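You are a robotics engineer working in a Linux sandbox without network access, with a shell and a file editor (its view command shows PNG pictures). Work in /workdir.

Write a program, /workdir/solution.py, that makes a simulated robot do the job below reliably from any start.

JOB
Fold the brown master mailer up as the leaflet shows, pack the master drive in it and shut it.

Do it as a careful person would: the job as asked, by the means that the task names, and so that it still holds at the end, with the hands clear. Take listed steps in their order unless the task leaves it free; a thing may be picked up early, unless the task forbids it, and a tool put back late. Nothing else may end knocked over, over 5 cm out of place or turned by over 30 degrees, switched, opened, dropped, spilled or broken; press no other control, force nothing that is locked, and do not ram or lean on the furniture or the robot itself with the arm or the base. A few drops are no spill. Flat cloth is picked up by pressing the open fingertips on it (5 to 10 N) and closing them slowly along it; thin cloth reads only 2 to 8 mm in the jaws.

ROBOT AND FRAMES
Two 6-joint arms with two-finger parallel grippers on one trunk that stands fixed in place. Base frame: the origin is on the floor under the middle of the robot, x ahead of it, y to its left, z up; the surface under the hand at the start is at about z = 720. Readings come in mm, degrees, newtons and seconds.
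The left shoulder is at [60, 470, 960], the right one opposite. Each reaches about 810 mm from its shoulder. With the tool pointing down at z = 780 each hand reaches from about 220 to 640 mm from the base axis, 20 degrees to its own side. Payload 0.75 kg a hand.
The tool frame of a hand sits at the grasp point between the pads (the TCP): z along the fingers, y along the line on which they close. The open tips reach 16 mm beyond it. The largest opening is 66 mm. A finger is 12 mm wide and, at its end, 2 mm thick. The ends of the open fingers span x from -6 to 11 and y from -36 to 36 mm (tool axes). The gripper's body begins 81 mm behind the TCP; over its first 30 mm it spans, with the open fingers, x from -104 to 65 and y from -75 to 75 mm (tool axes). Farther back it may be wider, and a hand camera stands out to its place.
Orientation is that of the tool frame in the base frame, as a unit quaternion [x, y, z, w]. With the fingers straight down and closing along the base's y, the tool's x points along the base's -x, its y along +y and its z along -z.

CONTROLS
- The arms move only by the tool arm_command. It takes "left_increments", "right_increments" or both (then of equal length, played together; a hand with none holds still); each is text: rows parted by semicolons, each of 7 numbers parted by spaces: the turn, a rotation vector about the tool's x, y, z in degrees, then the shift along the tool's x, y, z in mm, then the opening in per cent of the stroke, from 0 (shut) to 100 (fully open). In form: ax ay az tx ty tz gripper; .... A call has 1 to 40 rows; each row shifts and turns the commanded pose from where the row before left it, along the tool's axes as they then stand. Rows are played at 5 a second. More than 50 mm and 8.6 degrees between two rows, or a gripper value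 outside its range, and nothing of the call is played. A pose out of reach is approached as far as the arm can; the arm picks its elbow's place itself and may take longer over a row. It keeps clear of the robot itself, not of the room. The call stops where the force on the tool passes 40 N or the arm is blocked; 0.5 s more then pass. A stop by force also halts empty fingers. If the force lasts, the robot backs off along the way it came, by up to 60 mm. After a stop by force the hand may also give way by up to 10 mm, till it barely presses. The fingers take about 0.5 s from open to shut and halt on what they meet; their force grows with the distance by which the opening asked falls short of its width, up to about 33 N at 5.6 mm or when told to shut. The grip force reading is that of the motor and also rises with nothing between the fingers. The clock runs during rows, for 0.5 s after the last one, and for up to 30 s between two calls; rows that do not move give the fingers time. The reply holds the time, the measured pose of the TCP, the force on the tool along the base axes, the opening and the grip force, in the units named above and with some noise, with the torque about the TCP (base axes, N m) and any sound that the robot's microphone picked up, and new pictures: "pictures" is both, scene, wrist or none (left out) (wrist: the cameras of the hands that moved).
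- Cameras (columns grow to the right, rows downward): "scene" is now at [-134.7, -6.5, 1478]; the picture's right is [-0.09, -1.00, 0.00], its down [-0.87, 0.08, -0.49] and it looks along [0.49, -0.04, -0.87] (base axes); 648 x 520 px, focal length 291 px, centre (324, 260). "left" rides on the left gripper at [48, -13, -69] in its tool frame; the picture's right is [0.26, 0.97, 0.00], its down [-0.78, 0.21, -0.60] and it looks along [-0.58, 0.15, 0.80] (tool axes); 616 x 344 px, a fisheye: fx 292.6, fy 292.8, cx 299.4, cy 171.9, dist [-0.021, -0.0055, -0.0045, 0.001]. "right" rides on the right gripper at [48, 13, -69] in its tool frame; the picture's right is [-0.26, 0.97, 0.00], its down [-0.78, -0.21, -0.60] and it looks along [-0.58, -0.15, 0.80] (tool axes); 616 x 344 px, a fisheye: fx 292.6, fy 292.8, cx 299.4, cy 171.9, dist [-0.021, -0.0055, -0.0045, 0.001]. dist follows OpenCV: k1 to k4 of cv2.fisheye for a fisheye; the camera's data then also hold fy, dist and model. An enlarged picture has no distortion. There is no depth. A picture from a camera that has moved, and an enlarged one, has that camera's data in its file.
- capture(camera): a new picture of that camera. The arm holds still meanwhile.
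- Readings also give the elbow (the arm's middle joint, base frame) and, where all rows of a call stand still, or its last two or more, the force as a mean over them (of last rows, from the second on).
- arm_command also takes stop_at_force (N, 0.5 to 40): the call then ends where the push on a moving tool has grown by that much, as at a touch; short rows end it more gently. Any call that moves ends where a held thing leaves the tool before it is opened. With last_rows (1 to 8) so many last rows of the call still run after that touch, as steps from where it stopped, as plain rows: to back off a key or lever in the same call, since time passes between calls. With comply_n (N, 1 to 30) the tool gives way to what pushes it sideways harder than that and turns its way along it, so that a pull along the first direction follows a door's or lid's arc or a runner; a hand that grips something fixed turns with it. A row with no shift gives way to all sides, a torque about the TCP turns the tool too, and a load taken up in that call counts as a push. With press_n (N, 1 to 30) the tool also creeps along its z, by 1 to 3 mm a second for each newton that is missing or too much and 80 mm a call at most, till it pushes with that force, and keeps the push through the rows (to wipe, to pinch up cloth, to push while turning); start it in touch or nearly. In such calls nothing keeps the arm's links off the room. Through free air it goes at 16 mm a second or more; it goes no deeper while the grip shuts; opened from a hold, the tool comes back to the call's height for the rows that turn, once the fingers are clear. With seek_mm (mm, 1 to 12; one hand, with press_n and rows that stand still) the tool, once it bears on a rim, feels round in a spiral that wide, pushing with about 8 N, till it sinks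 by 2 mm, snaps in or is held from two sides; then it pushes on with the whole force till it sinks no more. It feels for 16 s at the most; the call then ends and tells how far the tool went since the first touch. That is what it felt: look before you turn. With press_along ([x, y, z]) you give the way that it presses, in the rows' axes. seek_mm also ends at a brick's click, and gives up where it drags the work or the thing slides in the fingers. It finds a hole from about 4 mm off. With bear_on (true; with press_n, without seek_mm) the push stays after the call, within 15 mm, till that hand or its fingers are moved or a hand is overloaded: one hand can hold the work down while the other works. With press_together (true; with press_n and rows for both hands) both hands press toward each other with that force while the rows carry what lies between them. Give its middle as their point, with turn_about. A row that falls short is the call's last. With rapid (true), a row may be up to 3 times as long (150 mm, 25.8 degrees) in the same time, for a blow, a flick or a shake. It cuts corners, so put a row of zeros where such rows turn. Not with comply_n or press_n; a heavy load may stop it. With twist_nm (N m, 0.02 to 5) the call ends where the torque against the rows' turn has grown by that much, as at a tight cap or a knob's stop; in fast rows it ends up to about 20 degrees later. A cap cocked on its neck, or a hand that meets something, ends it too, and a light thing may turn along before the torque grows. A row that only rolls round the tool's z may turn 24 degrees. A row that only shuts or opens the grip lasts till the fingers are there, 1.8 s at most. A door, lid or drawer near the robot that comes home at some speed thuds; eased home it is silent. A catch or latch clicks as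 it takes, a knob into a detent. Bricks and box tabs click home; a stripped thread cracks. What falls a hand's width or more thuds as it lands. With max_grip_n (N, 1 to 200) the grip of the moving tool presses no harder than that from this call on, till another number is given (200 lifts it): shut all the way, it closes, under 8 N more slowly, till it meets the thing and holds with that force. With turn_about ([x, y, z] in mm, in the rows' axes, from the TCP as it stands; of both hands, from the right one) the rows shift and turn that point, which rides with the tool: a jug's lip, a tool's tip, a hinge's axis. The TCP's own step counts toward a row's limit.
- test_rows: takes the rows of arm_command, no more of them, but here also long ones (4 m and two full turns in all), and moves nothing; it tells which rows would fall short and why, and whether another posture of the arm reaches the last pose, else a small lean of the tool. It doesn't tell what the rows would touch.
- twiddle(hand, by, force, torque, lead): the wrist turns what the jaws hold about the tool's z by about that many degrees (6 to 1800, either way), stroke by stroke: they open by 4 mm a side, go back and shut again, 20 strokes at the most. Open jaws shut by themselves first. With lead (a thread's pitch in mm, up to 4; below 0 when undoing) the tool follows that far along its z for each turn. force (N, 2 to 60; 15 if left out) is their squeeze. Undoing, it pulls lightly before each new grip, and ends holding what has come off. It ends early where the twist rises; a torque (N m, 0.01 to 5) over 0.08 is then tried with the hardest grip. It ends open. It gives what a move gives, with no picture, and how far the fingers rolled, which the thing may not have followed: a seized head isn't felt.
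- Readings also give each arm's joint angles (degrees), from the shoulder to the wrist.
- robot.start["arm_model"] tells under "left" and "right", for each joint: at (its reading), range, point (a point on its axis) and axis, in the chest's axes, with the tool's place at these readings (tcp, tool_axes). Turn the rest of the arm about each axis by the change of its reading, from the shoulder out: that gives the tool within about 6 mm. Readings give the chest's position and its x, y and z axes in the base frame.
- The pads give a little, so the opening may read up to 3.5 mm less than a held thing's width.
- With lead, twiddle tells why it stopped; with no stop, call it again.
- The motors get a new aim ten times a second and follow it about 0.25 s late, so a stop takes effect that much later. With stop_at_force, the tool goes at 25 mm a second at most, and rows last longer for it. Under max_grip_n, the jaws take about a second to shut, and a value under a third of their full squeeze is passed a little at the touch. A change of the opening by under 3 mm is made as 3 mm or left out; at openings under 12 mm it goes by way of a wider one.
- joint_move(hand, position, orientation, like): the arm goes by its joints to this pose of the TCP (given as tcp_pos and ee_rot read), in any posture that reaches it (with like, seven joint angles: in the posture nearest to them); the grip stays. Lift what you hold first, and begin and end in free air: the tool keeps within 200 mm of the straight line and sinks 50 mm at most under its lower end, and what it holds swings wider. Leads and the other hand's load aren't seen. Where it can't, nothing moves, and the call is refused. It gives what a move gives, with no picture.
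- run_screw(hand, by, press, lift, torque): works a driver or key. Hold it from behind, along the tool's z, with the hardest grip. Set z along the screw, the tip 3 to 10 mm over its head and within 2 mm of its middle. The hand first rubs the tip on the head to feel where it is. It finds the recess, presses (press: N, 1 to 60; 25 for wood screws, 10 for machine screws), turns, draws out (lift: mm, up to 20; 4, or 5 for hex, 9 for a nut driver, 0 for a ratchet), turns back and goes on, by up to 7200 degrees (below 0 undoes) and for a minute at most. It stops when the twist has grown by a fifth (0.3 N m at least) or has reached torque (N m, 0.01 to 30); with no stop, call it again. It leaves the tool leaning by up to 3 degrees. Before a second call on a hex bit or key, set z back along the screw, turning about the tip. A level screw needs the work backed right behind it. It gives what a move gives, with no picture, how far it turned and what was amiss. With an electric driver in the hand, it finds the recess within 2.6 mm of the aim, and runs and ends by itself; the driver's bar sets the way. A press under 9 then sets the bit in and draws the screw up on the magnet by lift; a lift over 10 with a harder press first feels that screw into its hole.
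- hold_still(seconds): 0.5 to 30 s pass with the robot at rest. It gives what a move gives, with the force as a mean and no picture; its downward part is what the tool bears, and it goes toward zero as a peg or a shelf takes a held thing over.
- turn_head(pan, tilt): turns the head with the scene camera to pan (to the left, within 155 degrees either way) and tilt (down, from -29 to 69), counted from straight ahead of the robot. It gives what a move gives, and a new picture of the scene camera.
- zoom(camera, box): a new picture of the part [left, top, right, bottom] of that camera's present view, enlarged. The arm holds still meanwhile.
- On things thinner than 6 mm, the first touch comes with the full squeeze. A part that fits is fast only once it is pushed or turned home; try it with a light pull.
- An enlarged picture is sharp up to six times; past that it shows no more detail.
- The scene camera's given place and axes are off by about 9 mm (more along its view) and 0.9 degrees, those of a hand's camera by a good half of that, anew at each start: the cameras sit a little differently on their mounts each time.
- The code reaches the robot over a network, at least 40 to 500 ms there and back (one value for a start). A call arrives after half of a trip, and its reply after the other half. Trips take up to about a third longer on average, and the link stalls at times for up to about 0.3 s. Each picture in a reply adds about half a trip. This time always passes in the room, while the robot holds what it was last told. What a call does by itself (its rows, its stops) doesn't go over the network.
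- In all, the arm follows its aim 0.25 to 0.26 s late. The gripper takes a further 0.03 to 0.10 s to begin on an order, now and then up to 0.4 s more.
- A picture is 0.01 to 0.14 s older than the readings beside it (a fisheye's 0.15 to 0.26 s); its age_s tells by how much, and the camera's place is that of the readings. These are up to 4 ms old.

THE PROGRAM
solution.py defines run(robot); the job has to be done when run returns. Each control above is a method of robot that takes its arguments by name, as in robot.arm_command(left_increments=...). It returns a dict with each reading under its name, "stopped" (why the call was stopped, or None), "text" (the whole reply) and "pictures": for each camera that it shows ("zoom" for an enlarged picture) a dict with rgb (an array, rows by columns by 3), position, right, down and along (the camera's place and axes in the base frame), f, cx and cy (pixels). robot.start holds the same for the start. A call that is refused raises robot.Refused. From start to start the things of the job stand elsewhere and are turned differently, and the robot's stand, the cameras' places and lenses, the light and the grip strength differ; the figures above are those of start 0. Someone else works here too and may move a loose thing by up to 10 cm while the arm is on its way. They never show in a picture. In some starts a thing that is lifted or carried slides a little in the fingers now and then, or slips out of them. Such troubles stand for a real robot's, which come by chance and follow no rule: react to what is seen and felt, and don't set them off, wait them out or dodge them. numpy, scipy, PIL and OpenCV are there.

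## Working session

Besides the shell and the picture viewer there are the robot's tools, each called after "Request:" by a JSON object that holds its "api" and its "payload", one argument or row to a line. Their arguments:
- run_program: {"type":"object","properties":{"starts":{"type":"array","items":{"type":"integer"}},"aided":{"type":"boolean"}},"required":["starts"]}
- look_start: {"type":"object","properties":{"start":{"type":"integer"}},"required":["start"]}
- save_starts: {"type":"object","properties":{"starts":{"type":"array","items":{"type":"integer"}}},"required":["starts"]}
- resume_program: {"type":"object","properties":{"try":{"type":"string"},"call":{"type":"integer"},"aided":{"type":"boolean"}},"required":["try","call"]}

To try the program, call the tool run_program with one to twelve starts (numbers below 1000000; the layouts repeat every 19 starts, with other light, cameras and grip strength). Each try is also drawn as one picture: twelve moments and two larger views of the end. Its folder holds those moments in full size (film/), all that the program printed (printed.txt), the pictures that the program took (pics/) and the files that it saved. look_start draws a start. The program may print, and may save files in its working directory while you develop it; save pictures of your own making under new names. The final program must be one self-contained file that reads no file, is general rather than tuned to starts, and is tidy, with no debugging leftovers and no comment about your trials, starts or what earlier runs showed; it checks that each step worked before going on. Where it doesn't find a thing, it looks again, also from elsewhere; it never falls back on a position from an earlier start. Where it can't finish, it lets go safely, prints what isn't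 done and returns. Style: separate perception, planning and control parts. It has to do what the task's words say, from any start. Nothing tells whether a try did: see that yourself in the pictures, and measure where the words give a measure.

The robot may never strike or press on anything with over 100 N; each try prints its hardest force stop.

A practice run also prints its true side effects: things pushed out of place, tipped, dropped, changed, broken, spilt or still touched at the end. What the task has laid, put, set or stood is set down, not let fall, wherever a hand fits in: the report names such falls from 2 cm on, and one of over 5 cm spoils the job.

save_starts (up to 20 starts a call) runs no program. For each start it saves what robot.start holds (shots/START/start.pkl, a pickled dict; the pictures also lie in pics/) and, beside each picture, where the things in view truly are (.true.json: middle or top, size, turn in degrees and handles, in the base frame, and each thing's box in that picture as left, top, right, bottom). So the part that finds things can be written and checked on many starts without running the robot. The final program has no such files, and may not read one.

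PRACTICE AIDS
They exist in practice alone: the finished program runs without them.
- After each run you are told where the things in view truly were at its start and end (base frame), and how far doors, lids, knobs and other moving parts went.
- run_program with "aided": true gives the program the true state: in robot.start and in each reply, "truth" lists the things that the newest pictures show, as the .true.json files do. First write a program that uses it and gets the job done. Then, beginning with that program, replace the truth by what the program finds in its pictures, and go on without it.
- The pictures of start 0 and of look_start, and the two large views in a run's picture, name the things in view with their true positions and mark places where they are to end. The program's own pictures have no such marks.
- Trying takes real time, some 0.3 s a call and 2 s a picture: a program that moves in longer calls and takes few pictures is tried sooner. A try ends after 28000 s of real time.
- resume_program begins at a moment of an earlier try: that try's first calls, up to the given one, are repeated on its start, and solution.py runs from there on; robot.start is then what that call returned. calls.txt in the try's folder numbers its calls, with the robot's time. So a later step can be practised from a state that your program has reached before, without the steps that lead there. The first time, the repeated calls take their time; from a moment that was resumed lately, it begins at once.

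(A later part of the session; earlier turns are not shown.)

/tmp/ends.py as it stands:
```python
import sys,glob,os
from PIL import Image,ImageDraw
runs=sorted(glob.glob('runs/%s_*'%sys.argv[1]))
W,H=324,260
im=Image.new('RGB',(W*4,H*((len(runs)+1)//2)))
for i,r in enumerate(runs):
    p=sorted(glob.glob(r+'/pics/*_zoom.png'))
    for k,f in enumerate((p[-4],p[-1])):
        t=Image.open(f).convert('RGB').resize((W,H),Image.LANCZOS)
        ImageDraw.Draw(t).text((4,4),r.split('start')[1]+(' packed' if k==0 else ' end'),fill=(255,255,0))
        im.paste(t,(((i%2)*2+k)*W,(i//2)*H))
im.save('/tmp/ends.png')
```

Request:
{"api": "run_program", "payload": {
  "starts": [3002,3003,3004,3005,3006,3007,3008,3009,3010,3011]
}}

```text
start 3002: the program ran to its end; ended at 646 s after 252 calls; force stops 0; side effects: none; picture: runs/057_start3002/film.png
truly, at the start (base frame, mm): brown master mailer middle [308.0, 22.0, 721.0], turned -62.0 degrees; master drive middle [388.0, -261.0, 730.0], turned -3.0 degrees; brown master mailer inside top [311.0, 24.0, 723.0], turned -62.0 degrees; brown master mailer left back ear middle [328.0, 157.0, 721.0], turned to 0.0 degrees (shut 90.0, open 0.0); brown master mailer left outer wall middle [254.0, 123.0, 721.0], turned to -0.0 degrees (shut 90.0, open 0.0); brown master mailer back wall middle [381.0, 61.0, 721.0], turned to -0.0 degrees (shut 90.0, open 0.0); brown master mailer left lid wing middle [408.0, 185.0, 721.0], turned to 0.0 degrees (shut 90.0, open 0.0); brown master mailer left wall top middle [239.0, 149.0, 721.0], turned to 0.0 degrees (shut 90.0, open 0.0); brown master mailer left inner wall middle [226.0, 175.0, 721.0], turned to 0.0 degrees (shut 90.0, open 0.0); brown master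 mailer lid middle [453.0, 100.0, 721.0], turned to -0.0 degrees (shut 90.0, open 0.0); brown master mailer left front ear middle [184.0, 80.0, 721.0], turned to -0.0 degrees (shut 90.0, open 0.0); microphone grille middle [270.0, -395.0, 753.0], turned -90.0 degrees; microphone sleeve middle [450.0, -395.0, 768.0], turned -90.0 degrees; brown master mailer front wall middle [235.0, -17.0, 721.0], turned to 0.0 degrees (shut 90.0, open 0.0); brown master mailer right inner wall middle [390.0, -132.0, 721.0], turned to 0.0 degrees (shut 90.0, open 0.0); brown master mailer tuck flap middle [521.0, 136.0, 721.0], turned to -0.0 degrees (shut 90.0, open 0.0)
truly, at the end (base frame, mm): brown master mailer middle [357.0, 43.0, 721.0], turned -86.0 degrees; master drive middle [362.0, 40.0, 733.0], turned -87.0 degrees; brown master mailer inside top [361.0, 43.0, 723.0], turned -86.0 degrees; microphone grille middle [270.0, -395.0, 753.0], turned -90.0 degrees; microphone capsule middle [360.0, -395.0, 745.0], turned -90.0 degrees; microphone sleeve middle [450.0, -395.0, 768.0], turned -90.0 degrees; brown master mailer left wall top middle [352.0, 128.0, 775.0], turned to 81.0 degrees (shut 90.0, open 0.0); brown master mailer left outer wall middle [351.0, 131.0, 748.0], turned to 89.5 degrees (shut 90.0, open 0.0); brown master mailer left front ear middle [320.0, 126.0, 747.0], turned to 89.5 degrees (shut 90.0, open 0.0); brown master mailer left inner wall middle [352.0, 124.0, 750.0], turned to 98.2 degrees (shut 90.0, open 0.0); brown master mailer left lid wing middle [352.0, 117.0, 753.0], turned to 98.8 degrees (shut 90.0, open 0.0); brown master mailer right wall top middle [362.0, -42.0, 775.0], turned to 81.5 degrees (shut 90.0, open 0.0); brown master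 mailer left back ear middle [383.0, 130.0, 746.0], turned to 89.5 degrees (shut 90.0, open 0.0); brown master mailer right front ear middle [330.0, -44.0, 747.0], turned to 89.5 degrees (shut 90.0, open 0.0); brown master mailer right outer wall middle [363.0, -46.0, 748.0], turned to 89.5 degrees (shut 90.0, open 0.0); brown master mailer right inner wall middle [362.0, -39.0, 749.0], turned to 97.6 degrees (shut 90.0, open 0.0)
truly, parts that move: brown master mailer left back ear turns from 90 (shut) to 0 (open) degrees: 0 at the start, -27.8 to 157.9 on the way, 89.5 at the end; brown master mailer left outer wall turns from 90 (shut) to 0 (open) degrees: -0 at the start, -0.1 to 90.5 on the way, 89.5 at the end; brown master mailer back wall turns from 90 (shut) to 0 (open) degrees: -0 at the start, -0.1 to 91.4 on the way, 91.4 at the end; brown master mailer left lid wing turns from 90 (shut) to 0 (open) degrees: 0 at the start, -31.6 to 172 on the way, 98.8 at the end; brown master mailer left wall top turns from 90 (shut) to 0 (open) degrees: 0 at the start, 0 to 99.5 on the way, 81 at the end; brown master mailer left inner wall turns from 90 (shut) to 0 (open) degrees: 0 at the start, 0 to 99.7 on the way, 98.2 at the end; brown master mailer lid turns from 90 (shut) to 0 (open) degrees: -0 at the start, -76.1 to 91 on the way, 91 at the end; brown master mailer left front ear turns from 90 (shut) to 0 (open) degrees: -0 at the start, -21.5 to 157.4 on the way, 89.5 at the end
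The mailer is folded, packed and shut.

start 3003: the program ran to its end; ended at 603 s after 247 calls; force stops 0; side effects: none; picture: runs/057_start3003/film.png
truly, at the start (base frame, mm): brown master mailer middle [373.0, 127.0, 721.0], turned -123.0 degrees; master drive middle [246.0, -168.0, 730.0], turned 122.0 degrees; brown master mailer inside top [376.0, 124.0, 723.0], turned -123.0 degrees; brown master mailer right inner wall middle [279.0, -20.0, 721.0], turned to 0.0 degrees (shut 90.0, open 0.0); brown master mailer right back ear middle [382.0, -10.0, 721.0], turned to 0.0 degrees (shut 90.0, open 0.0); brown master mailer right wall top middle [295.0, 5.0, 721.0], turned to 0.0 degrees (shut 90.0, open 0.0); brown master mailer right outer wall middle [311.0, 30.0, 721.0], turned to -0.0 degrees (shut 90.0, open 0.0); brown master mailer right lid wing middle [460.0, -44.0, 721.0], turned to 0.0 degrees (shut 90.0, open 0.0); brown master mailer left front ear middle [364.0, 263.0, 721.0], turned to -0.0 degrees (shut 90.0, open 0.0); brown master mailer front wall middle [303.0, 171.0, 721.0], turned to 0.0 degrees (shut 90.0, open 0.0); brown master mailer left outer wall middle [435.0, 223.0, 721.0], turned to -0.0 degrees (shut 90.0, open 0.0); brown master mailer left wall top middle [451.0, 248.0, 721.0], turned to 0.0 degrees (shut 90.0, open 0.0); brown master mailer right front ear middle [245.0, 79.0, 721.0], turned to -0.0 degrees (shut 90.0, open 0.0); brown master mailer left inner wall middle [467.0, 273.0, 721.0], turned to 0.0 degrees (shut 90.0, open 0.0); brown master mailer back wall middle [443.0, 82.0, 721.0], turned to -0.0 degrees (shut 90.0, open 0.0); brown master mailer lid middle [511.0, 38.0, 721.0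], turned to -0.0 degrees (shut 90.0, open 0.0)
truly, at the end (base frame, mm): brown master mailer middle [344.0, 53.0, 721.0], turned -88.0 degrees; master drive middle [339.0, 46.0, 733.0], turned 91.0 degrees; brown master mailer inside top [348.0, 53.0, 723.0], turned -88.0 degrees; microphone grille middle [270.0, -345.0, 753.0], turned -90.0 degrees; microphone capsule middle [360.0, -345.0, 745.0], turned -90.0 degrees; microphone sleeve middle [450.0, -345.0, 768.0], turned -90.0 degrees; brown master mailer left wall top middle [342.0, 138.0, 775.0], turned to 82.3 degrees (shut 90.0, open 0.0); brown master mailer left outer wall middle [341.0, 141.0, 748.0], turned to 89.5 degrees (shut 90.0, open 0.0); brown master mailer left front ear middle [309.0, 137.0, 747.0], turned to 89.5 degrees (shut 90.0, open 0.0); brown master mailer left inner wall middle [342.0, 134.0, 749.0], turned to 96.9 degrees (shut 90.0, open 0.0); brown master mailer left lid wing middle [342.0, 127.0, 753.0], turned to 98.5 degrees (shut 90.0, open 0.0); brown master mailer left back ear middle [373.0, 139.0, 746.0], turned to 89.5 degrees (shut 90.0, open 0.0); brown master mailer right wall top middle [346.0, -33.0, 775.0], turned to 83.1 degrees (shut 90.0, open 0.0); brown master mailer right outer wall middle [346.0, -36.0, 748.0], turned to 89.5 degrees (shut 90.0, open 0.0); brown master mailer right front ear middle [314.0, -33.0, 747.0], turned to 89.5 degrees (shut 90.0, open 0.0); valve microphone chassis middle [380.0, -485.0, 796.0], turned -90.0 degrees
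truly, parts that move: brown master mailer right inner wall turns from 90 (shut) to 0 (open) degrees: 0 at the start, -4.4 to 96.6 on the way, 96.1 at the end; brown master mailer right back ear turns from 90 (shut) to 0 (open) degrees: 0 at the start, -18.8 to 154.9 on the way, 89.5 at the end; brown master mailer right wall top turns from 90 (shut) to 0 (open) degrees: 0 at the start, -6.2 to 92.4 on the way, 83.1 at the end; brown master mailer right outer wall turns from 90 (shut) to 0 (open) degrees: -0 at the start, -0.1 to 90.6 on the way, 89.5 at the end; brown master mailer right lid wing turns from 90 (shut) to 0 (open) degrees: 0 at the start, -0.2 to 172 on the way, 102.2 at the end; brown master mailer left front ear turns from 90 (shut) to 0 (open) degrees: -0 at the start, -20.2 to 161.9 on the way, 89.5 at the end; brown master mailer front wall turns from 90 (shut) to 0 (open) degrees: 0 at the start, -0.1 to 145.4 on the way, 89.2 at the end; brown master mailer left outer wall turns from 90 (shut) to 0 (open) degrees: -0 at the start, -0 to 90.6 on the way, 89.5 at the end
The mailer is folded, packed and shut.

start 3004: the program ran to its end; ended at 688 s after 255 calls; force stops 0; side effects: none; picture: runs/057_start3004/film.png
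truly, at the start (base frame, mm): brown master mailer middle [319.0, 124.0, 721.0], turned -61.0 degrees; master drive middle [305.0, -241.0, 730.0], turned 24.0 degrees; brown master mailer inside top [322.0, 126.0, 723.0], turned -61.0 degrees; brown master mailer back wall middle [392.0, 164.0, 721.0], turned to -0.0 degrees (shut 90.0, open 0.0); brown master mailer lid middle [463.0, 203.0, 721.0], turned to -0.0 degrees (shut 90.0, open 0.0); brown master mailer left back ear middle [338.0, 260.0, 721.0], turned to 0.0 degrees (shut 90.0, open 0.0); brown master mailer left lid wing middle [418.0, 288.0, 721.0], turned to 0.0 degrees (shut 90.0, open 0.0); brown master mailer right back ear middle [443.0, 67.0, 721.0], turned to 0.0 degrees (shut 90.0, open 0.0); brown master mailer left outer wall middle [264.0, 225.0, 721.0], turned to -0.0 degrees (shut 90.0, open 0.0); brown master mailer right lid wing middle [510.0, 119.0, 721.0], turned to 0.0 degrees (shut 90.0, open 0.0); brown master mailer left wall top middle [249.0, 251.0, 721.0], turned to 0.0 degrees (shut 90.0, open 0.0); brown master mailer right outer wall middle [374.0, 23.0, 721.0], turned to -0.0 degrees (shut 90.0, open 0.0); brown master mailer tuck flap middle [531.0, 240.0, 721.0], turned to -0.0 degrees (shut 90.0, open 0.0); brown master mailer front wall middle [246.0, 84.0, 721.0], turned to 0.0 degrees (shut 90.0, open 0.0); brown master mailer left inner wall middle [235.0, 277.0, 721.0], turned to 0.0 degrees (shut 90.0, open 0.0); brown master mailer right wall top middle [388.0, -3.0, 721.0], turned to 0.0 degrees (shut 90.0, open 0.0)
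truly, at the end (base frame, mm): brown master mailer middle [357.0, 38.0, 721.0], turned -86.0 degrees; master drive middle [361.0, 36.0, 733.0], turned 94.0 degrees; brown master mailer inside top [361.0, 39.0, 723.0], turned -86.0 degrees; microphone sleeve middle [400.0, -395.0, 768.0], turned -90.0 degrees; microphone grille middle [220.0, -395.0, 753.0], turned -90.0 degrees; microphone capsule middle [310.0, -395.0, 745.0], turned -90.0 degrees; brown master mailer left wall top middle [351.0, 123.0, 775.0], turned to 80.5 degrees (shut 90.0, open 0.0); brown master mailer left outer wall middle [351.0, 127.0, 748.0], turned to 89.5 degrees (shut 90.0, open 0.0); brown master mailer left front ear middle [319.0, 121.0, 747.0], turned to 89.5 degrees (shut 90.0, open 0.0); brown master mailer left inner wall middle [351.0, 120.0, 750.0], turned to 98.6 degrees (shut 90.0, open 0.0); brown master mailer left lid wing middle [352.0, 112.0, 753.0], turned to 99.3 degrees (shut 90.0, open 0.0); brown master mailer right wall top middle [363.0, -47.0, 775.0], turned to 80.8 degrees (shut 90.0, open 0.0); brown master mailer left back ear middle [382.0, 125.0, 746.0], turned to 89.5 degrees (shut 90.0, open 0.0); brown master mailer right front ear middle [331.0, -49.0, 747.0], turned to 89.5 degrees (shut 90.0, open 0.0); brown master mailer right outer wall middle [363.0, -50.0, 748.0], turned to 89.5 degrees (shut 90.0, open 0.0); brown master mailer right inner wall middle [363.0, -43.0, 750.0], turned to 98.3 degrees (shut 90.0, open 0.0)
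truly, parts that move: brown master mailer back wall turns from 90 (shut) to 0 (open) degrees: -0 at the start, -0.1 to 91.5 on the way, 90.9 at the end; brown master mailer lid turns from 90 (shut) to 0 (open) degrees: -0 at the start, -72.4 to 91.5 on the way, 91.5 at the end; brown master mailer left back ear turns from 90 (shut) to 0 (open) degrees: 0 at the start, -22.3 to 157.2 on the way, 89.5 at the end; brown master mailer left lid wing turns from 90 (shut) to 0 (open) degrees: 0 at the start, -31.7 to 172 on the way, 99.3 at the end; brown master mailer right back ear turns from 90 (shut) to 0 (open) degrees: 0 at the start, -9.7 to 169.6 on the way, 89.5 at the end; brown master mailer left outer wall turns from 90 (shut) to 0 (open) degrees: -0 at the start, -0.1 to 90.5 on the way, 89.5 at the end; brown master mailer right lid wing turns from 90 (shut) to 0 (open) degrees: 0 at the start, -1.1 to 172 on the way, 102.3 at the end; brown master mailer left wall top turns from 90 (shut) to 0 (open) degrees: 0 at the start, 0 to 98.7 on the way, 80.5 at the end
The mailer is folded, packed and shut.

start 3005: the program ran to its end; ended at 607 s after 247 calls; force stops 0; side effects: none; picture: runs/057_start3005/film.png
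truly, at the start (base frame, mm): brown master mailer middle [303.0, 136.0, 721.0], turned -63.0 degrees; master drive middle [293.0, -151.0, 730.0], turned -99.0 degrees; brown master mailer inside top [306.0, 137.0, 723.0], turned -63.0 degrees; brown master mailer right front ear middle [279.0, 1.0, 721.0], turned to -0.0 degrees (shut 90.0, open 0.0); brown master mailer right wall top middle [367.0, 6.0, 721.0], turned to 0.0 degrees (shut 90.0, open 0.0); brown master mailer right inner wall middle [381.0, -20.0, 721.0], turned to 0.0 degrees (shut 90.0, open 0.0); brown master mailer right outer wall middle [354.0, 33.0, 721.0], turned to -0.0 degrees (shut 90.0, open 0.0); brown master mailer front wall middle [229.0, 99.0, 721.0], turned to 0.0 degrees (shut 90.0, open 0.0); brown master mailer right back ear middle [425.0, 74.0, 721.0], turned to 0.0 degrees (shut 90.0, open 0.0); brown master mailer left back ear middle [327.0, 270.0, 721.0], turned to 0.0 degrees (shut 90.0, open 0.0); brown master mailer left lid wing middle [408.0, 296.0, 721.0], turned to 0.0 degrees (shut 90.0, open 0.0); brown master mailer left outer wall middle [251.0, 238.0, 721.0], turned to -0.0 degrees (shut 90.0, open 0.0); brown master mailer left wall top middle [238.0, 265.0, 721.0], turned to 0.0 degrees (shut 90.0, open 0.0); brown master mailer left inner wall middle [225.0, 291.0, 721.0], turned to 0.0 degrees (shut 90.0, open 0.0); brown master mailer back wall middle [377.0, 173.0, 721.0], turned to -0.0 degrees (shut 90.0, open 0.0); brown master mailer lid middle [450.0, 209.0, 721.0], turned to -0.0 degrees (shut 90.0, open 0.0)
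truly, at the end (base frame, mm): brown master mailer middle [351.0, 49.0, 721.0], turned -85.0 degrees; master drive middle [354.0, 44.0, 733.0], turned -85.0 degrees; brown master mailer inside top [355.0, 49.0, 723.0], turned -85.0 degrees; microphone grille middle [270.0, -345.0, 753.0], turned -90.0 degrees; microphone capsule middle [360.0, -345.0, 745.0], turned -90.0 degrees; microphone sleeve middle [450.0, -345.0, 768.0], turned -90.0 degrees; brown master mailer left wall top middle [344.0, 134.0, 775.0], turned to 80.1 degrees (shut 90.0, open 0.0); brown master mailer left outer wall middle [343.0, 137.0, 748.0], turned to 89.6 degrees (shut 90.0, open 0.0); brown master mailer left front ear middle [312.0, 131.0, 747.0], turned to 89.5 degrees (shut 90.0, open 0.0); brown master mailer left inner wall middle [344.0, 130.0, 750.0], turned to 99.0 degrees (shut 90.0, open 0.0); brown master mailer left lid wing middle [345.0, 122.0, 753.0], turned to 102.1 degrees (shut 90.0, open 0.0); brown master mailer left back ear middle [375.0, 136.0, 746.0], turned to 89.5 degrees (shut 90.0, open 0.0); brown master mailer right wall top middle [358.0, -36.0, 775.0], turned to 80.7 degrees (shut 90.0, open 0.0); brown master mailer right front ear middle [326.0, -38.0, 747.0], turned to 89.5 degrees (shut 90.0, open 0.0); brown master mailer right outer wall middle [358.0, -39.0, 748.0], turned to 89.5 degrees (shut 90.0, open 0.0); valve microphone chassis middle [380.0, -485.0, 796.0], turned -90.0 degrees
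truly, parts that move: brown master mailer right front ear turns from 90 (shut) to 0 (open) degrees: -0 at the start, -27.9 to 172 on the way, 89.5 at the end; brown master mailer right wall top turns from 90 (shut) to 0 (open) degrees: 0 at the start, -8.9 to 98.7 on the way, 80.7 at the end; brown master mailer right inner wall turns from 90 (shut) to 0 (open) degrees: 0 at the start, -6.5 to 99.9 on the way, 98.4 at the end; brown master mailer right outer wall turns from 90 (shut) to 0 (open) degrees: -0 at the start, -0.1 to 90.5 on the way, 89.5 at the end; brown master mailer front wall turns from 90 (shut) to 0 (open) degrees: 0 at the start, -0.1 to 148.5 on the way, 89.2 at the end; brown master mailer right back ear turns from 90 (shut) to 0 (open) degrees: 0 at the start, -19.8 to 164 on the way, 89.5 at the end; brown master mailer left back ear turns from 90 (shut) to 0 (open) degrees: 0 at the start, -42.3 to 160.3 on the way, 89.5 at the end; brown master mailer left lid wing turns from 90 (shut) to 0 (open) degrees: 0 at the start, -32.6 to 172 on the way, 102.1 at the end
The mailer is folded, packed and shut.

start 3006: the program ran to its end; ended at 592 s after 239 calls; force stops 0; side effects: none; picture: runs/057_start3006/film.png
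truly, at the start (base frame, mm): brown master mailer middle [293.0, 35.0, 721.0], turned -111.0 degrees; master drive middle [366.0, -249.0, 730.0], turned 8.0 degrees; brown master mailer inside top [297.0, 34.0, 723.0], turned -111.0 degrees; brown master mailer left outer wall middle [333.0, 143.0, 721.0], turned to -0.0 degrees (shut 90.0, open 0.0); brown master mailer left back ear middle [408.0, 109.0, 721.0], turned to 0.0 degrees (shut 90.0, open 0.0); brown master mailer left wall top middle [344.0, 171.0, 721.0], turned to 0.0 degrees (shut 90.0, open 0.0); brown master mailer back wall middle [371.0, 6.0, 721.0], turned to -0.0 degrees (shut 90.0, open 0.0); brown master mailer left inner wall middle [354.0, 198.0, 721.0], turned to 0.0 degrees (shut 90.0, open 0.0); brown master mailer left front ear middle [255.0, 166.0, 721.0], turned to -0.0 degrees (shut 90.0, open 0.0); brown master mailer front wall middle [215.0, 64.0, 721.0], turned to 0.0 degrees (shut 90.0, open 0.0); brown master mailer left lid wing middle [482.0, 67.0, 721.0], turned to 0.0 degrees (shut 90.0, open 0.0); brown master mailer lid middle [447.0, -23.0, 721.0], turned to -0.0 degrees (shut 90.0, open 0.0); brown master mailer right lid wing middle [414.0, -113.0, 721.0], turned to 0.0 degrees (shut 90.0, open 0.0); brown master mailer right outer wall middle [253.0, -73.0, 721.0], turned to -0.0 degrees (shut 90.0, open 0.0); brown master mailer right back ear middle [331.0, -96.0, 721.0], turned to 0.0 degrees (shut 90.0, open 0.0); brown master mailer right front ear middle [178.0, -39.0, 721.0], turned to -0.0 degrees (shut 90.0, open 0.0)
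truly, at the end (base frame, mm): brown master mailer middle [349.0, 50.0, 721.0], turned -89.0 degrees; master drive middle [347.0, 46.0, 733.0], turned 91.0 degrees; brown master mailer inside top [353.0, 51.0, 723.0], turned -89.0 degrees; brown master mailer left wall top middle [347.0, 136.0, 775.0], turned to 81.2 degrees (shut 90.0, open 0.0); microphone grille middle [220.0, -445.0, 753.0], turned -90.0 degrees; microphone sleeve middle [400.0, -445.0, 768.0], turned -90.0 degrees; brown master mailer left outer wall middle [347.0, 139.0, 748.0], turned to 89.5 degrees (shut 90.0, open 0.0); microphone capsule middle [310.0, -445.0, 745.0], turned -90.0 degrees; brown master mailer left front ear middle [315.0, 135.0, 747.0], turned to 89.5 degrees (shut 90.0, open 0.0); brown master mailer left inner wall middle [348.0, 132.0, 750.0], turned to 97.9 degrees (shut 90.0, open 0.0); brown master mailer left lid wing middle [348.0, 124.0, 753.0], turned to 100.2 degrees (shut 90.0, open 0.0); brown master mailer right wall top middle [351.0, -35.0, 775.0], turned to 82.2 degrees (shut 90.0, open 0.0); brown master mailer left back ear middle [379.0, 136.0, 746.0], turned to 89.5 degrees (shut 90.0, open 0.0); brown master mailer right front ear middle [319.0, -35.0, 747.0], turned to 89.5 degrees (shut 90.0, open 0.0); brown master mailer right outer wall middle [351.0, -38.0, 748.0], turned to 89.5 degrees (shut 90.0, open 0.0); brown master mailer right inner wall middle [351.0, -31.0, 749.0], turned to 97.0 degrees (shut 90.0, open 0.0)
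truly, parts that move: brown master mailer left outer wall turns from 90 (shut) to 0 (open) degrees: -0 at the start, -0.1 to 90.5 on the way, 89.5 at the end; brown master mailer left back ear turns from 90 (shut) to 0 (open) degrees: 0 at the start, -37 to 161.5 on the way, 89.5 at the end; brown master mailer left wall top turns from 90 (shut) to 0 (open) degrees: 0 at the start, 0 to 99.5 on the way, 81.2 at the end; brown master mailer back wall turns from 90 (shut) to 0 (open) degrees: -0 at the start, -0.1 to 92.4 on the way, 91.2 at the end; brown master mailer left inner wall turns from 90 (shut) to 0 (open) degrees: 0 at the start, 0 to 99.6 on the way, 97.9 at the end; brown master mailer left front ear turns from 90 (shut) to 0 (open) degrees: -0 at the start, -21.6 to 156.9 on the way, 89.5 at the end; brown master mailer front wall turns from 90 (shut) to 0 (open) degrees: 0 at the start, -0.1 to 145.9 on the way, 89.2 at the end; brown master mailer left lid wing turns from 90 (shut) to 0 (open) degrees: 0 at the start, -31.9 to 169.5 on the way, 100.2 at the end
The mailer is folded, packed and shut.

start 3007: the program ran to its end; ended at 609 s after 241 calls; force stops 0; side effects: none; picture: runs/057_start3007/film.png
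truly, at the start (base frame, mm): brown master mailer middle [351.0, -3.0, 721.0], turned -66.0 degrees; master drive middle [392.0, -247.0, 730.0], turned 13.0 degrees; brown master mailer inside top [355.0, -2.0, 723.0], turned -66.0 degrees; brown master mailer left outer wall middle [305.0, 102.0, 721.0], turned to -0.0 degrees (shut 90.0, open 0.0); brown master mailer left back ear middle [382.0, 130.0, 721.0], turned to 0.0 degrees (shut 90.0, open 0.0); brown master mailer left wall top middle [293.0, 129.0, 721.0], turned to 0.0 degrees (shut 90.0, open 0.0); brown master mailer left inner wall middle [281.0, 156.0, 721.0], turned to 0.0 degrees (shut 90.0, open 0.0); microphone sleeve middle [450.0, -445.0, 768.0], turned -90.0 degrees; brown master mailer right inner wall middle [421.0, -163.0, 721.0], turned to 0.0 degrees (shut 90.0, open 0.0); brown master mailer back wall middle [427.0, 30.0, 721.0], turned to -0.0 degrees (shut 90.0, open 0.0); brown master mailer left front ear middle [232.0, 64.0, 721.0], turned to -0.0 degrees (shut 90.0, open 0.0); brown master mailer right wall top middle [410.0, -136.0, 721.0], turned to 0.0 degrees (shut 90.0, open 0.0); brown master mailer left lid wing middle [464.0, 151.0, 721.0], turned to 0.0 degrees (shut 90.0, open 0.0); brown master mailer front wall middle [276.0, -37.0, 721.0], turned to 0.0 degrees (shut 90.0, open 0.0); brown master mailer right outer wall middle [398.0, -109.0, 721.0], turned to -0.0 degrees (shut 90.0, open 0.0); brown master mailer lid middle [502.0, 63.0, 721.0], turned to -0.0 degrees (shut 90.0, open 0.0)
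truly, at the end (base frame, mm): brown master mailer middle [356.0, 51.0, 721.0], turned -86.0 degrees; master drive middle [358.0, 47.0, 733.0], turned 94.0 degrees; brown master mailer inside top [360.0, 51.0, 723.0], turned -86.0 degrees; brown master mailer left wall top middle [350.0, 136.0, 775.0], turned to 78.9 degrees (shut 90.0, open 0.0); microphone grille middle [270.0, -445.0, 753.0], turned -90.0 degrees; brown master mailer left outer wall middle [349.0, 139.0, 748.0], turned to 89.6 degrees (shut 90.0, open 0.0); brown master mailer left front ear middle [318.0, 133.0, 747.0], turned to 89.5 degrees (shut 90.0, open 0.0); brown master mailer left inner wall middle [350.0, 132.0, 750.0], turned to 100.2 degrees (shut 90.0, open 0.0); brown master mailer left lid wing middle [350.0, 125.0, 753.0], turned to 98.8 degrees (shut 90.0, open 0.0); microphone capsule middle [360.0, -445.0, 745.0], turned -90.0 degrees; brown master mailer left back ear middle [381.0, 138.0, 746.0], turned to 89.5 degrees (shut 90.0, open 0.0); microphone sleeve middle [450.0, -445.0, 768.0], turned -90.0 degrees; brown master mailer right wall top middle [362.0, -34.0, 775.0], turned to 80.6 degrees (shut 90.0, open 0.0); brown master mailer right front ear middle [330.0, -36.0, 747.0], turned to 89.5 degrees (shut 90.0, open 0.0); brown master mailer right outer wall middle [362.0, -37.0, 748.0], turned to 89.5 degrees (shut 90.0, open 0.0); brown master mailer right inner wall middle [362.0, -30.0, 750.0], turned to 98.5 degrees (shut 90.0, open 0.0)
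truly, parts that move: brown master mailer left outer wall turns from 90 (shut) to 0 (open) degrees: -0 at the start, -0.1 to 90.5 on the way, 89.6 at the end; brown master mailer left back ear turns from 90 (shut) to 0 (open) degrees: 0 at the start, -32.9 to 159.1 on the way, 89.5 at the end; brown master mailer left wall top turns from 90 (shut) to 0 (open) degrees: 0 at the start, 0 to 99 on the way, 78.9 at the end; brown master mailer left inner wall turns from 90 (shut) to 0 (open) degrees: 0 at the start, 0 to 106.7 on the way, 100.2 at the end; brown master mailer right inner wall turns from 90 (shut) to 0 (open) degrees: 0 at the start, -7 to 100 on the way, 98.5 at the end; brown master mailer back wall turns from 90 (shut) to 0 (open) degrees: -0 at the start, -0.1 to 92.4 on the way, 91.4 at the end; brown master mailer left front ear turns from 90 (shut) to 0 (open) degrees: -0 at the start, -29.8 to 158.6 on the way, 89.5 at the end; brown master mailer right wall top turns from 90 (shut) to 0 (open) degrees: 0 at the start, -9.9 to 98.5 on the way, 80.6 at the end
The mailer is folded, packed and shut.

start 3008: the program ran to its end; ended at 586 s after 239 calls; force stops 0; side effects: none; picture: runs/057_start3008/film.png
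truly, at the start (base frame, mm): brown master mailer middle [278.0, 118.0, 721.0], turned -83.0 degrees; master drive middle [467.0, -90.0, 730.0], turned 107.0 degrees; brown master mailer inside top [282.0, 118.0, 723.0], turned -83.0 degrees; brown master mailer right inner wall middle [299.0, -55.0, 721.0], turned to 0.0 degrees (shut 90.0, open 0.0); brown master mailer right wall top middle [295.0, -26.0, 721.0], turned to 0.0 degrees (shut 90.0, open 0.0); brown master mailer right outer wall middle [292.0, 3.0, 721.0], turned to -0.0 degrees (shut 90.0, open 0.0); brown master mailer right back ear middle [372.0, 18.0, 721.0], turned to 0.0 degrees (shut 90.0, open 0.0); microphone grille middle [270.0, -295.0, 753.0], turned -90.0 degrees; brown master mailer right front ear middle [210.0, -1.0, 721.0], turned to -0.0 degrees (shut 90.0, open 0.0); microphone sleeve middle [450.0, -295.0, 768.0], turned -90.0 degrees; microphone capsule middle [360.0, -295.0, 745.0], turned -90.0 degrees; brown master mailer right lid wing middle [454.0, 41.0, 721.0], turned to 0.0 degrees (shut 90.0, open 0.0); brown master mailer left back ear middle [347.0, 236.0, 721.0], turned to 0.0 degrees (shut 90.0, open 0.0); brown master mailer left lid wing middle [432.0, 232.0, 721.0], turned to 0.0 degrees (shut 90.0, open 0.0); brown master mailer left outer wall middle [265.0, 232.0, 721.0], turned to -0.0 degrees (shut 90.0, open 0.0); brown master mailer back wall middle [361.0, 127.0, 721.0], turned to -0.0 degrees (shut 90.0, open 0.0)
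truly, at the end (base frame, mm): brown master mailer middle [351.0, 43.0, 721.0], turned -87.0 degrees; master drive middle [354.0, 40.0, 733.0], turned 93.0 degrees; brown master mailer inside top [355.0, 43.0, 723.0], turned -87.0 degrees; microphone grille middle [270.0, -295.0, 753.0], turned -90.0 degrees; microphone capsule middle [360.0, -295.0, 745.0], turned -90.0 degrees; microphone sleeve middle [450.0, -295.0, 768.0], turned -90.0 degrees; brown master mailer left wall top middle [346.0, 128.0, 775.0], turned to 80.3 degrees (shut 90.0, open 0.0); valve microphone chassis middle [380.0, -435.0, 796.0], turned -90.0 degrees; brown master mailer left outer wall middle [346.0, 131.0, 748.0], turned to 89.6 degrees (shut 90.0, open 0.0); brown master mailer left front ear middle [314.0, 126.0, 747.0], turned to 89.5 degrees (shut 90.0, open 0.0); brown master mailer left inner wall middle [346.0, 124.0, 750.0], turned to 98.8 degrees (shut 90.0, open 0.0); brown master mailer left lid wing middle [347.0, 117.0, 753.0], turned to 98.6 degrees (shut 90.0, open 0.0); brown master mailer left back ear middle [377.0, 129.0, 746.0], turned to 89.5 degrees (shut 90.0, open 0.0); brown master mailer right wall top middle [355.0, -42.0, 775.0], turned to 81.4 degrees (shut 90.0, open 0.0); brown master mailer right front ear middle [323.0, -44.0, 747.0], turned to 89.5 degrees (shut 90.0, open 0.0); brown master mailer right outer wall middle [356.0, -46.0, 748.0], turned to 89.5 degrees (shut 90.0, open 0.0)
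truly, parts that move: brown master mailer right inner wall turns from 90 (shut) to 0 (open) degrees: 0 at the start, -5.5 to 99.6 on the way, 97.8 at the end; brown master mailer right wall top turns from 90 (shut) to 0 (open) degrees: 0 at the start, -7.5 to 98.4 on the way, 81.4 at the end; brown master mailer right outer wall turns from 90 (shut) to 0 (open) degrees: -0 at the start, -0 to 90.5 on the way, 89.5 at the end; brown master mailer right back ear turns from 90 (shut) to 0 (open) degrees: 0 at the start, -17.8 to 161.4 on the way, 89.5 at the end; brown master mailer right front ear turns from 90 (shut) to 0 (open) degrees: -0 at the start, -27.8 to 172 on the way, 89.5 at the end; brown master mailer right lid wing turns from 90 (shut) to 0 (open) degrees: 0 at the start, 0 to 172 on the way, 102.1 at the end; brown master mailer left back ear turns from 90 (shut) to 0 (open) degrees: 0 at the start, -38.4 to 160.2 on the way, 89.5 at the end; brown master mailer left lid wing turns from 90 (shut) to 0 (open) degrees: 0 at the start, -32.3 to 172 on the way, 98.6 at the end
The mailer is folded, packed and shut.

start 3009: the program ran to its end; ended at 619 s after 257 calls; force stops 0; side effects: none; picture: runs/057_start3009/film.png
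truly, at the start (base frame, mm): brown master mailer middle [345.0, 90.0, 721.0], turned -125.0 degrees; master drive middle [491.0, -219.0, 730.0], turned -123.0 degrees; brown master mailer inside top [348.0, 88.0, 723.0], turned -125.0 degrees; brown master mailer right lid wing middle [426.0, -84.0, 721.0], turned to 0.0 degrees (shut 90.0, open 0.0); brown master mailer right back ear middle [349.0, -47.0, 721.0], turned to 0.0 degrees (shut 90.0, open 0.0); brown master mailer front wall middle [277.0, 137.0, 721.0], turned to 0.0 degrees (shut 90.0, open 0.0); brown master mailer left front ear middle [341.0, 227.0, 721.0], turned to -0.0 degrees (shut 90.0, open 0.0); brown master mailer left outer wall middle [411.0, 184.0, 721.0], turned to -0.0 degrees (shut 90.0, open 0.0); brown master mailer back wall middle [413.0, 42.0, 721.0], turned to -0.0 degrees (shut 90.0, open 0.0); brown master mailer left wall top middle [428.0, 209.0, 721.0], turned to 0.0 degrees (shut 90.0, open 0.0); brown master mailer lid middle [480.0, -4.0, 721.0], turned to -0.0 degrees (shut 90.0, open 0.0); brown master mailer right front ear middle [215.0, 47.0, 721.0], turned to -0.0 degrees (shut 90.0, open 0.0); brown master mailer right inner wall middle [245.0, -53.0, 721.0], turned to 0.0 degrees (shut 90.0, open 0.0); brown master mailer right wall top middle [262.0, -29.0, 721.0], turned to 0.0 degrees (shut 90.0, open 0.0); brown master mailer right outer wall middle [279.0, -4.0, 721.0], turned to -0.0 degrees (shut 90.0, open 0.0); brown master mailer left back ear middle [475.0, 133.0, 721.0], turned to 0.0 degrees (shut 90.0, open 0.0)
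truly, at the end (base frame, mm): brown master mailer middle [352.0, 47.0, 721.0], turned -90.0 degrees; master drive middle [351.0, 49.0, 733.0], turned -90.0 degrees; brown master mailer inside top [356.0, 47.0, 723.0], turned -90.0 degrees; microphone grille middle [270.0, -395.0, 753.0], turned -90.0 degrees; microphone capsule middle [360.0, -395.0, 745.0], turned -90.0 degrees; brown master mailer left wall top middle [353.0, 132.0, 775.0], turned to 79.6 degrees (shut 90.0, open 0.0); microphone sleeve middle [450.0, -395.0, 768.0], turned -90.0 degrees; brown master mailer left outer wall middle [353.0, 136.0, 748.0], turned to 89.6 degrees (shut 90.0, open 0.0); brown master mailer left front ear middle [321.0, 132.0, 747.0], turned to 89.5 degrees (shut 90.0, open 0.0); brown master mailer left inner wall middle [353.0, 128.0, 750.0], turned to 99.5 degrees (shut 90.0, open 0.0); brown master mailer right wall top middle [352.0, -38.0, 775.0], turned to 81.1 degrees (shut 90.0, open 0.0); brown master mailer left lid wing middle [353.0, 121.0, 753.0], turned to 99.8 degrees (shut 90.0, open 0.0); brown master mailer left back ear middle [384.0, 132.0, 746.0], turned to 89.5 degrees (shut 90.0, open 0.0); brown master mailer right outer wall middle [351.0, -41.0, 748.0], turned to 89.5 degrees (shut 90.0, open 0.0); brown master mailer right front ear middle [319.0, -38.0, 747.0], turned to 89.5 degrees (shut 90.0, open 0.0); brown master mailer right inner wall middle [352.0, -34.0, 750.0], turned to 98.0 degrees (shut 90.0, open 0.0)
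truly, parts that move: brown master mailer right lid wing turns from 90 (shut) to 0 (open) degrees: 0 at the start, 0 to 172 on the way, 99.2 at the end; brown master mailer right back ear turns from 90 (shut) to 0 (open) degrees: 0 at the start, -15.5 to 157.8 on the way, 89.5 at the end; brown master mailer front wall turns from 90 (shut) to 0 (open) degrees: 0 at the start, -0.1 to 149 on the way, 89.1 at the end; brown master mailer left front ear turns from 90 (shut) to 0 (open) degrees: -0 at the start, -29.9 to 158 on the way, 89.5 at the end; brown master mailer left outer wall turns from 90 (shut) to 0 (open) degrees: -0 at the start, -0 to 90.5 on the way, 89.6 at the end; brown master mailer back wall turns from 90 (shut) to 0 (open) degrees: -0 at the start, -0.1 to 149.7 on the way, 91.3 at the end; brown master mailer left wall top turns from 90 (shut) to 0 (open) degrees: 0 at the start, 0 to 99.5 on the way, 79.6 at the end; brown master mailer lid turns from 90 (shut) to 0 (open) degrees: -0 at the start, -75.1 to 91.1 on the way, 91.1 at the end
The mailer is folded, packed and shut.

start 3010: the program ran to its end; ended at 633 s after 272 calls; force stops 0; side effects: none; picture: runs/057_start3010/film.png
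truly, at the start (base frame, mm): brown master mailer middle [368.0, 140.0, 721.0], turned -66.0 degrees; master drive middle [410.0, -192.0, 730.0], turned -6.0 degrees; brown master mailer inside top [371.0, 142.0, 723.0], turned -66.0 degrees; brown master mailer left lid wing middle [480.0, 295.0, 721.0], turned to 0.0 degrees (shut 90.0, open 0.0); brown master mailer left back ear middle [398.0, 273.0, 721.0], turned to 0.0 degrees (shut 90.0, open 0.0); brown master mailer lid middle [518.0, 207.0, 721.0], turned to -0.0 degrees (shut 90.0, open 0.0); brown master mailer left wall top middle [309.0, 272.0, 721.0], turned to 0.0 degrees (shut 90.0, open 0.0); brown master mailer left outer wall middle [321.0, 245.0, 721.0], turned to -0.0 degrees (shut 90.0, open 0.0); brown master mailer left inner wall middle [297.0, 299.0, 721.0], turned to 0.0 degrees (shut 90.0, open 0.0); brown master mailer back wall middle [444.0, 174.0, 721.0], turned to -0.0 degrees (shut 90.0, open 0.0); brown master mailer tuck flap middle [589.0, 239.0, 721.0], turned to -0.0 degrees (shut 90.0, open 0.0); brown master mailer right front ear middle [338.0, 7.0, 721.0], turned to -0.0 degrees (shut 90.0, open 0.0); microphone grille middle [270.0, -295.0, 753.0], turned -90.0 degrees; brown master mailer right inner wall middle [438.0, -19.0, 721.0], turned to 0.0 degrees (shut 90.0, open 0.0); brown master mailer right wall top middle [427.0, 8.0, 721.0], turned to 0.0 degrees (shut 90.0, open 0.0); microphone sleeve middle [450.0, -295.0, 768.0], turned -90.0 degrees
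truly, at the end (base frame, mm): brown master mailer middle [343.0, 43.0, 721.0], turned -86.0 degrees; master drive middle [347.0, 42.0, 733.0], turned -86.0 degrees; brown master mailer inside top [347.0, 43.0, 723.0], turned -86.0 degrees; microphone grille middle [270.0, -295.0, 753.0], turned -90.0 degrees; microphone capsule middle [360.0, -295.0, 745.0], turned -90.0 degrees; microphone sleeve middle [450.0, -295.0, 768.0], turned -90.0 degrees; brown master mailer left wall top middle [336.0, 128.0, 775.0], turned to 80.0 degrees (shut 90.0, open 0.0); valve microphone chassis middle [380.0, -435.0, 796.0], turned -90.0 degrees; brown master mailer left outer wall middle [336.0, 131.0, 748.0], turned to 89.6 degrees (shut 90.0, open 0.0); brown master mailer left front ear middle [304.0, 125.0, 747.0], turned to 89.5 degrees (shut 90.0, open 0.0); brown master mailer left inner wall middle [337.0, 124.0, 750.0], turned to 99.1 degrees (shut 90.0, open 0.0); brown master mailer right wall top middle [349.0, -42.0, 775.0], turned to 81.3 degrees (shut 90.0, open 0.0); brown master mailer left lid wing middle [337.0, 117.0, 753.0], turned to 98.2 degrees (shut 90.0, open 0.0); brown master mailer left back ear middle [367.0, 130.0, 746.0], turned to 89.5 degrees (shut 90.0, open 0.0); brown master mailer right front ear middle [317.0, -44.0, 747.0], turned to 89.5 degrees (shut 90.0, open 0.0); brown master mailer right outer wall middle [350.0, -45.0, 748.0], turned to 89.5 degrees (shut 90.0, open 0.0)
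truly, parts that move: brown master mailer left lid wing turns from 90 (shut) to 0 (open) degrees: 0 at the start, -33.9 to 172 on the way, 98.2 at the end; brown master mailer left back ear turns from 90 (shut) to 0 (open) degrees: 0 at the start, -36.8 to 160.7 on the way, 89.5 at the end; brown master mailer lid turns from 90 (shut) to 0 (open) degrees: -0 at the start, -77.5 to 91.1 on the way, 91.1 at the end; brown master mailer left wall top turns from 90 (shut) to 0 (open) degrees: 0 at the start, 0 to 99.5 on the way, 80 at the end; brown master mailer left outer wall turns from 90 (shut) to 0 (open) degrees: -0 at the start, -0.1 to 90.5 on the way, 89.6 at the end; brown master mailer left inner wall turns from 90 (shut) to 0 (open) degrees: 0 at the start, 0 to 110.4 on the way, 99.1 at the end; brown master mailer back wall turns from 90 (shut) to 0 (open) degrees: -0 at the start, -0.1 to 92.4 on the way, 91.3 at the end; brown master mailer tuck flap turns from 90 (shut) to 0 (open) degrees: -0 at the start, -0 to 126.7 on the way, 88.5 at the end
laying the blank out: the drive has moved
The mailer is folded, packed and shut.

start 3011: the program ran to its end; ended at 597 s after 250 calls; force stops 0; side effects: none; picture: runs/057_start3011/film.png
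truly, at the start (base frame, mm): brown master mailer middle [283.0, 114.0, 721.0], turned -130.0 degrees; master drive middle [472.0, -147.0, 730.0], turned -13.0 degrees; brown master mailer inside top [286.0, 111.0, 723.0], turned -130.0 degrees; brown master mailer right lid wing middle [349.0, -66.0, 721.0], turned to 0.0 degrees (shut 90.0, open 0.0); brown master mailer left inner wall middle [394.0, 248.0, 721.0], turned to 0.0 degrees (shut 90.0, open 0.0); brown master mailer left wall top middle [376.0, 225.0, 721.0], turned to 0.0 degrees (shut 90.0, open 0.0); brown master mailer tuck flap middle [470.0, -41.0, 721.0], turned to -0.0 degrees (shut 90.0, open 0.0); microphone sleeve middle [400.0, -345.0, 768.0], turned -90.0 degrees; brown master mailer left outer wall middle [357.0, 202.0, 721.0], turned to -0.0 degrees (shut 90.0, open 0.0); brown master mailer left front ear middle [290.0, 250.0, 721.0], turned to -0.0 degrees (shut 90.0, open 0.0); brown master mailer lid middle [410.0, 9.0, 721.0], turned to -0.0 degrees (shut 90.0, open 0.0); brown master mailer right back ear middle [276.0, -23.0, 721.0], turned to 0.0 degrees (shut 90.0, open 0.0); brown master mailer left back ear middle [416.0, 146.0, 721.0], turned to 0.0 degrees (shut 90.0, open 0.0); microphone capsule middle [310.0, -345.0, 745.0], turned -90.0 degrees; brown master mailer back wall middle [347.0, 61.0, 721.0], turned to -0.0 degrees (shut 90.0, open 0.0); microphone grille middle [220.0, -345.0, 753.0], turned -90.0 degrees
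truly, at the end (base frame, mm): brown master mailer middle [345.0, 54.0, 721.0], turned -89.0 degrees; master drive middle [344.0, 53.0, 733.0], turned -89.0 degrees; brown master mailer inside top [349.0, 54.0, 723.0], turned -89.0 degrees; microphone sleeve middle [400.0, -345.0, 768.0], turned -90.0 degrees; microphone grille middle [220.0, -345.0, 753.0], turned -90.0 degrees; microphone capsule middle [310.0, -345.0, 745.0], turned -90.0 degrees; brown master mailer left wall top middle [343.0, 139.0, 775.0], turned to 79.8 degrees (shut 90.0, open 0.0); brown master mailer left outer wall middle [343.0, 143.0, 748.0], turned to 89.6 degrees (shut 90.0, open 0.0); brown master mailer left front ear middle [311.0, 139.0, 747.0], turned to 89.5 degrees (shut 90.0, open 0.0); brown master mailer left inner wall middle [343.0, 136.0, 750.0], turned to 99.3 degrees (shut 90.0, open 0.0); brown master mailer left lid wing middle [343.0, 127.0, 753.0], turned to 102.0 degrees (shut 90.0, open 0.0); brown master mailer left back ear middle [374.0, 140.0, 746.0], turned to 89.5 degrees (shut 90.0, open 0.0); brown master mailer right wall top middle [347.0, -31.0, 775.0], turned to 80.9 degrees (shut 90.0, open 0.0); brown master mailer right outer wall middle [347.0, -34.0, 748.0], turned to 89.5 degrees (shut 90.0, open 0.0); brown master mailer right front ear middle [315.0, -32.0, 747.0], turned to 89.5 degrees (shut 90.0, open 0.0); valve microphone chassis middle [330.0, -485.0, 796.0], turned -90.0 degrees
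truly, parts that move: brown master mailer right lid wing turns from 90 (shut) to 0 (open) degrees: 0 at the start, -0.9 to 172 on the way, 98.4 at the end; brown master mailer left inner wall turns from 90 (shut) to 0 (open) degrees: 0 at the start, 0 to 100.4 on the way, 99.3 at the end; brown master mailer left wall top turns from 90 (shut) to 0 (open) degrees: 0 at the start, 0 to 99.5 on the way, 79.8 at the end; brown master mailer tuck flap turns from 90 (shut) to 0 (open) degrees: -0 at the start, -1.3 to 117.1 on the way, 88.4 at the end; brown master mailer left outer wall turns from 90 (shut) to 0 (open) degrees: -0 at the start, -0.1 to 90.6 on the way, 89.6 at the end; brown master mailer left front ear turns from 90 (shut) to 0 (open) degrees: -0 at the start, -20 to 163.3 on the way, 89.5 at the end; brown master mailer lid turns from 90 (shut) to 0 (open) degrees: -0 at the start, -76.8 to 91.1 on the way, 91.1 at the end; brown master mailer right back ear turns from 90 (shut) to 0 (open) degrees: 0 at the start, -18.6 to 155.5 on the way, 89.5 at the end
The mailer is folded, packed and shut.
```

```bash
cd /workdir; python3 /tmp/ends.py 057; cat runs/057_start3010/printed.txt; cmp solution.py /tmp/final_v3.py && echo same
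```

```text
laying the blank out: the drive has moved
The mailer is folded, packed and shut.
same
```

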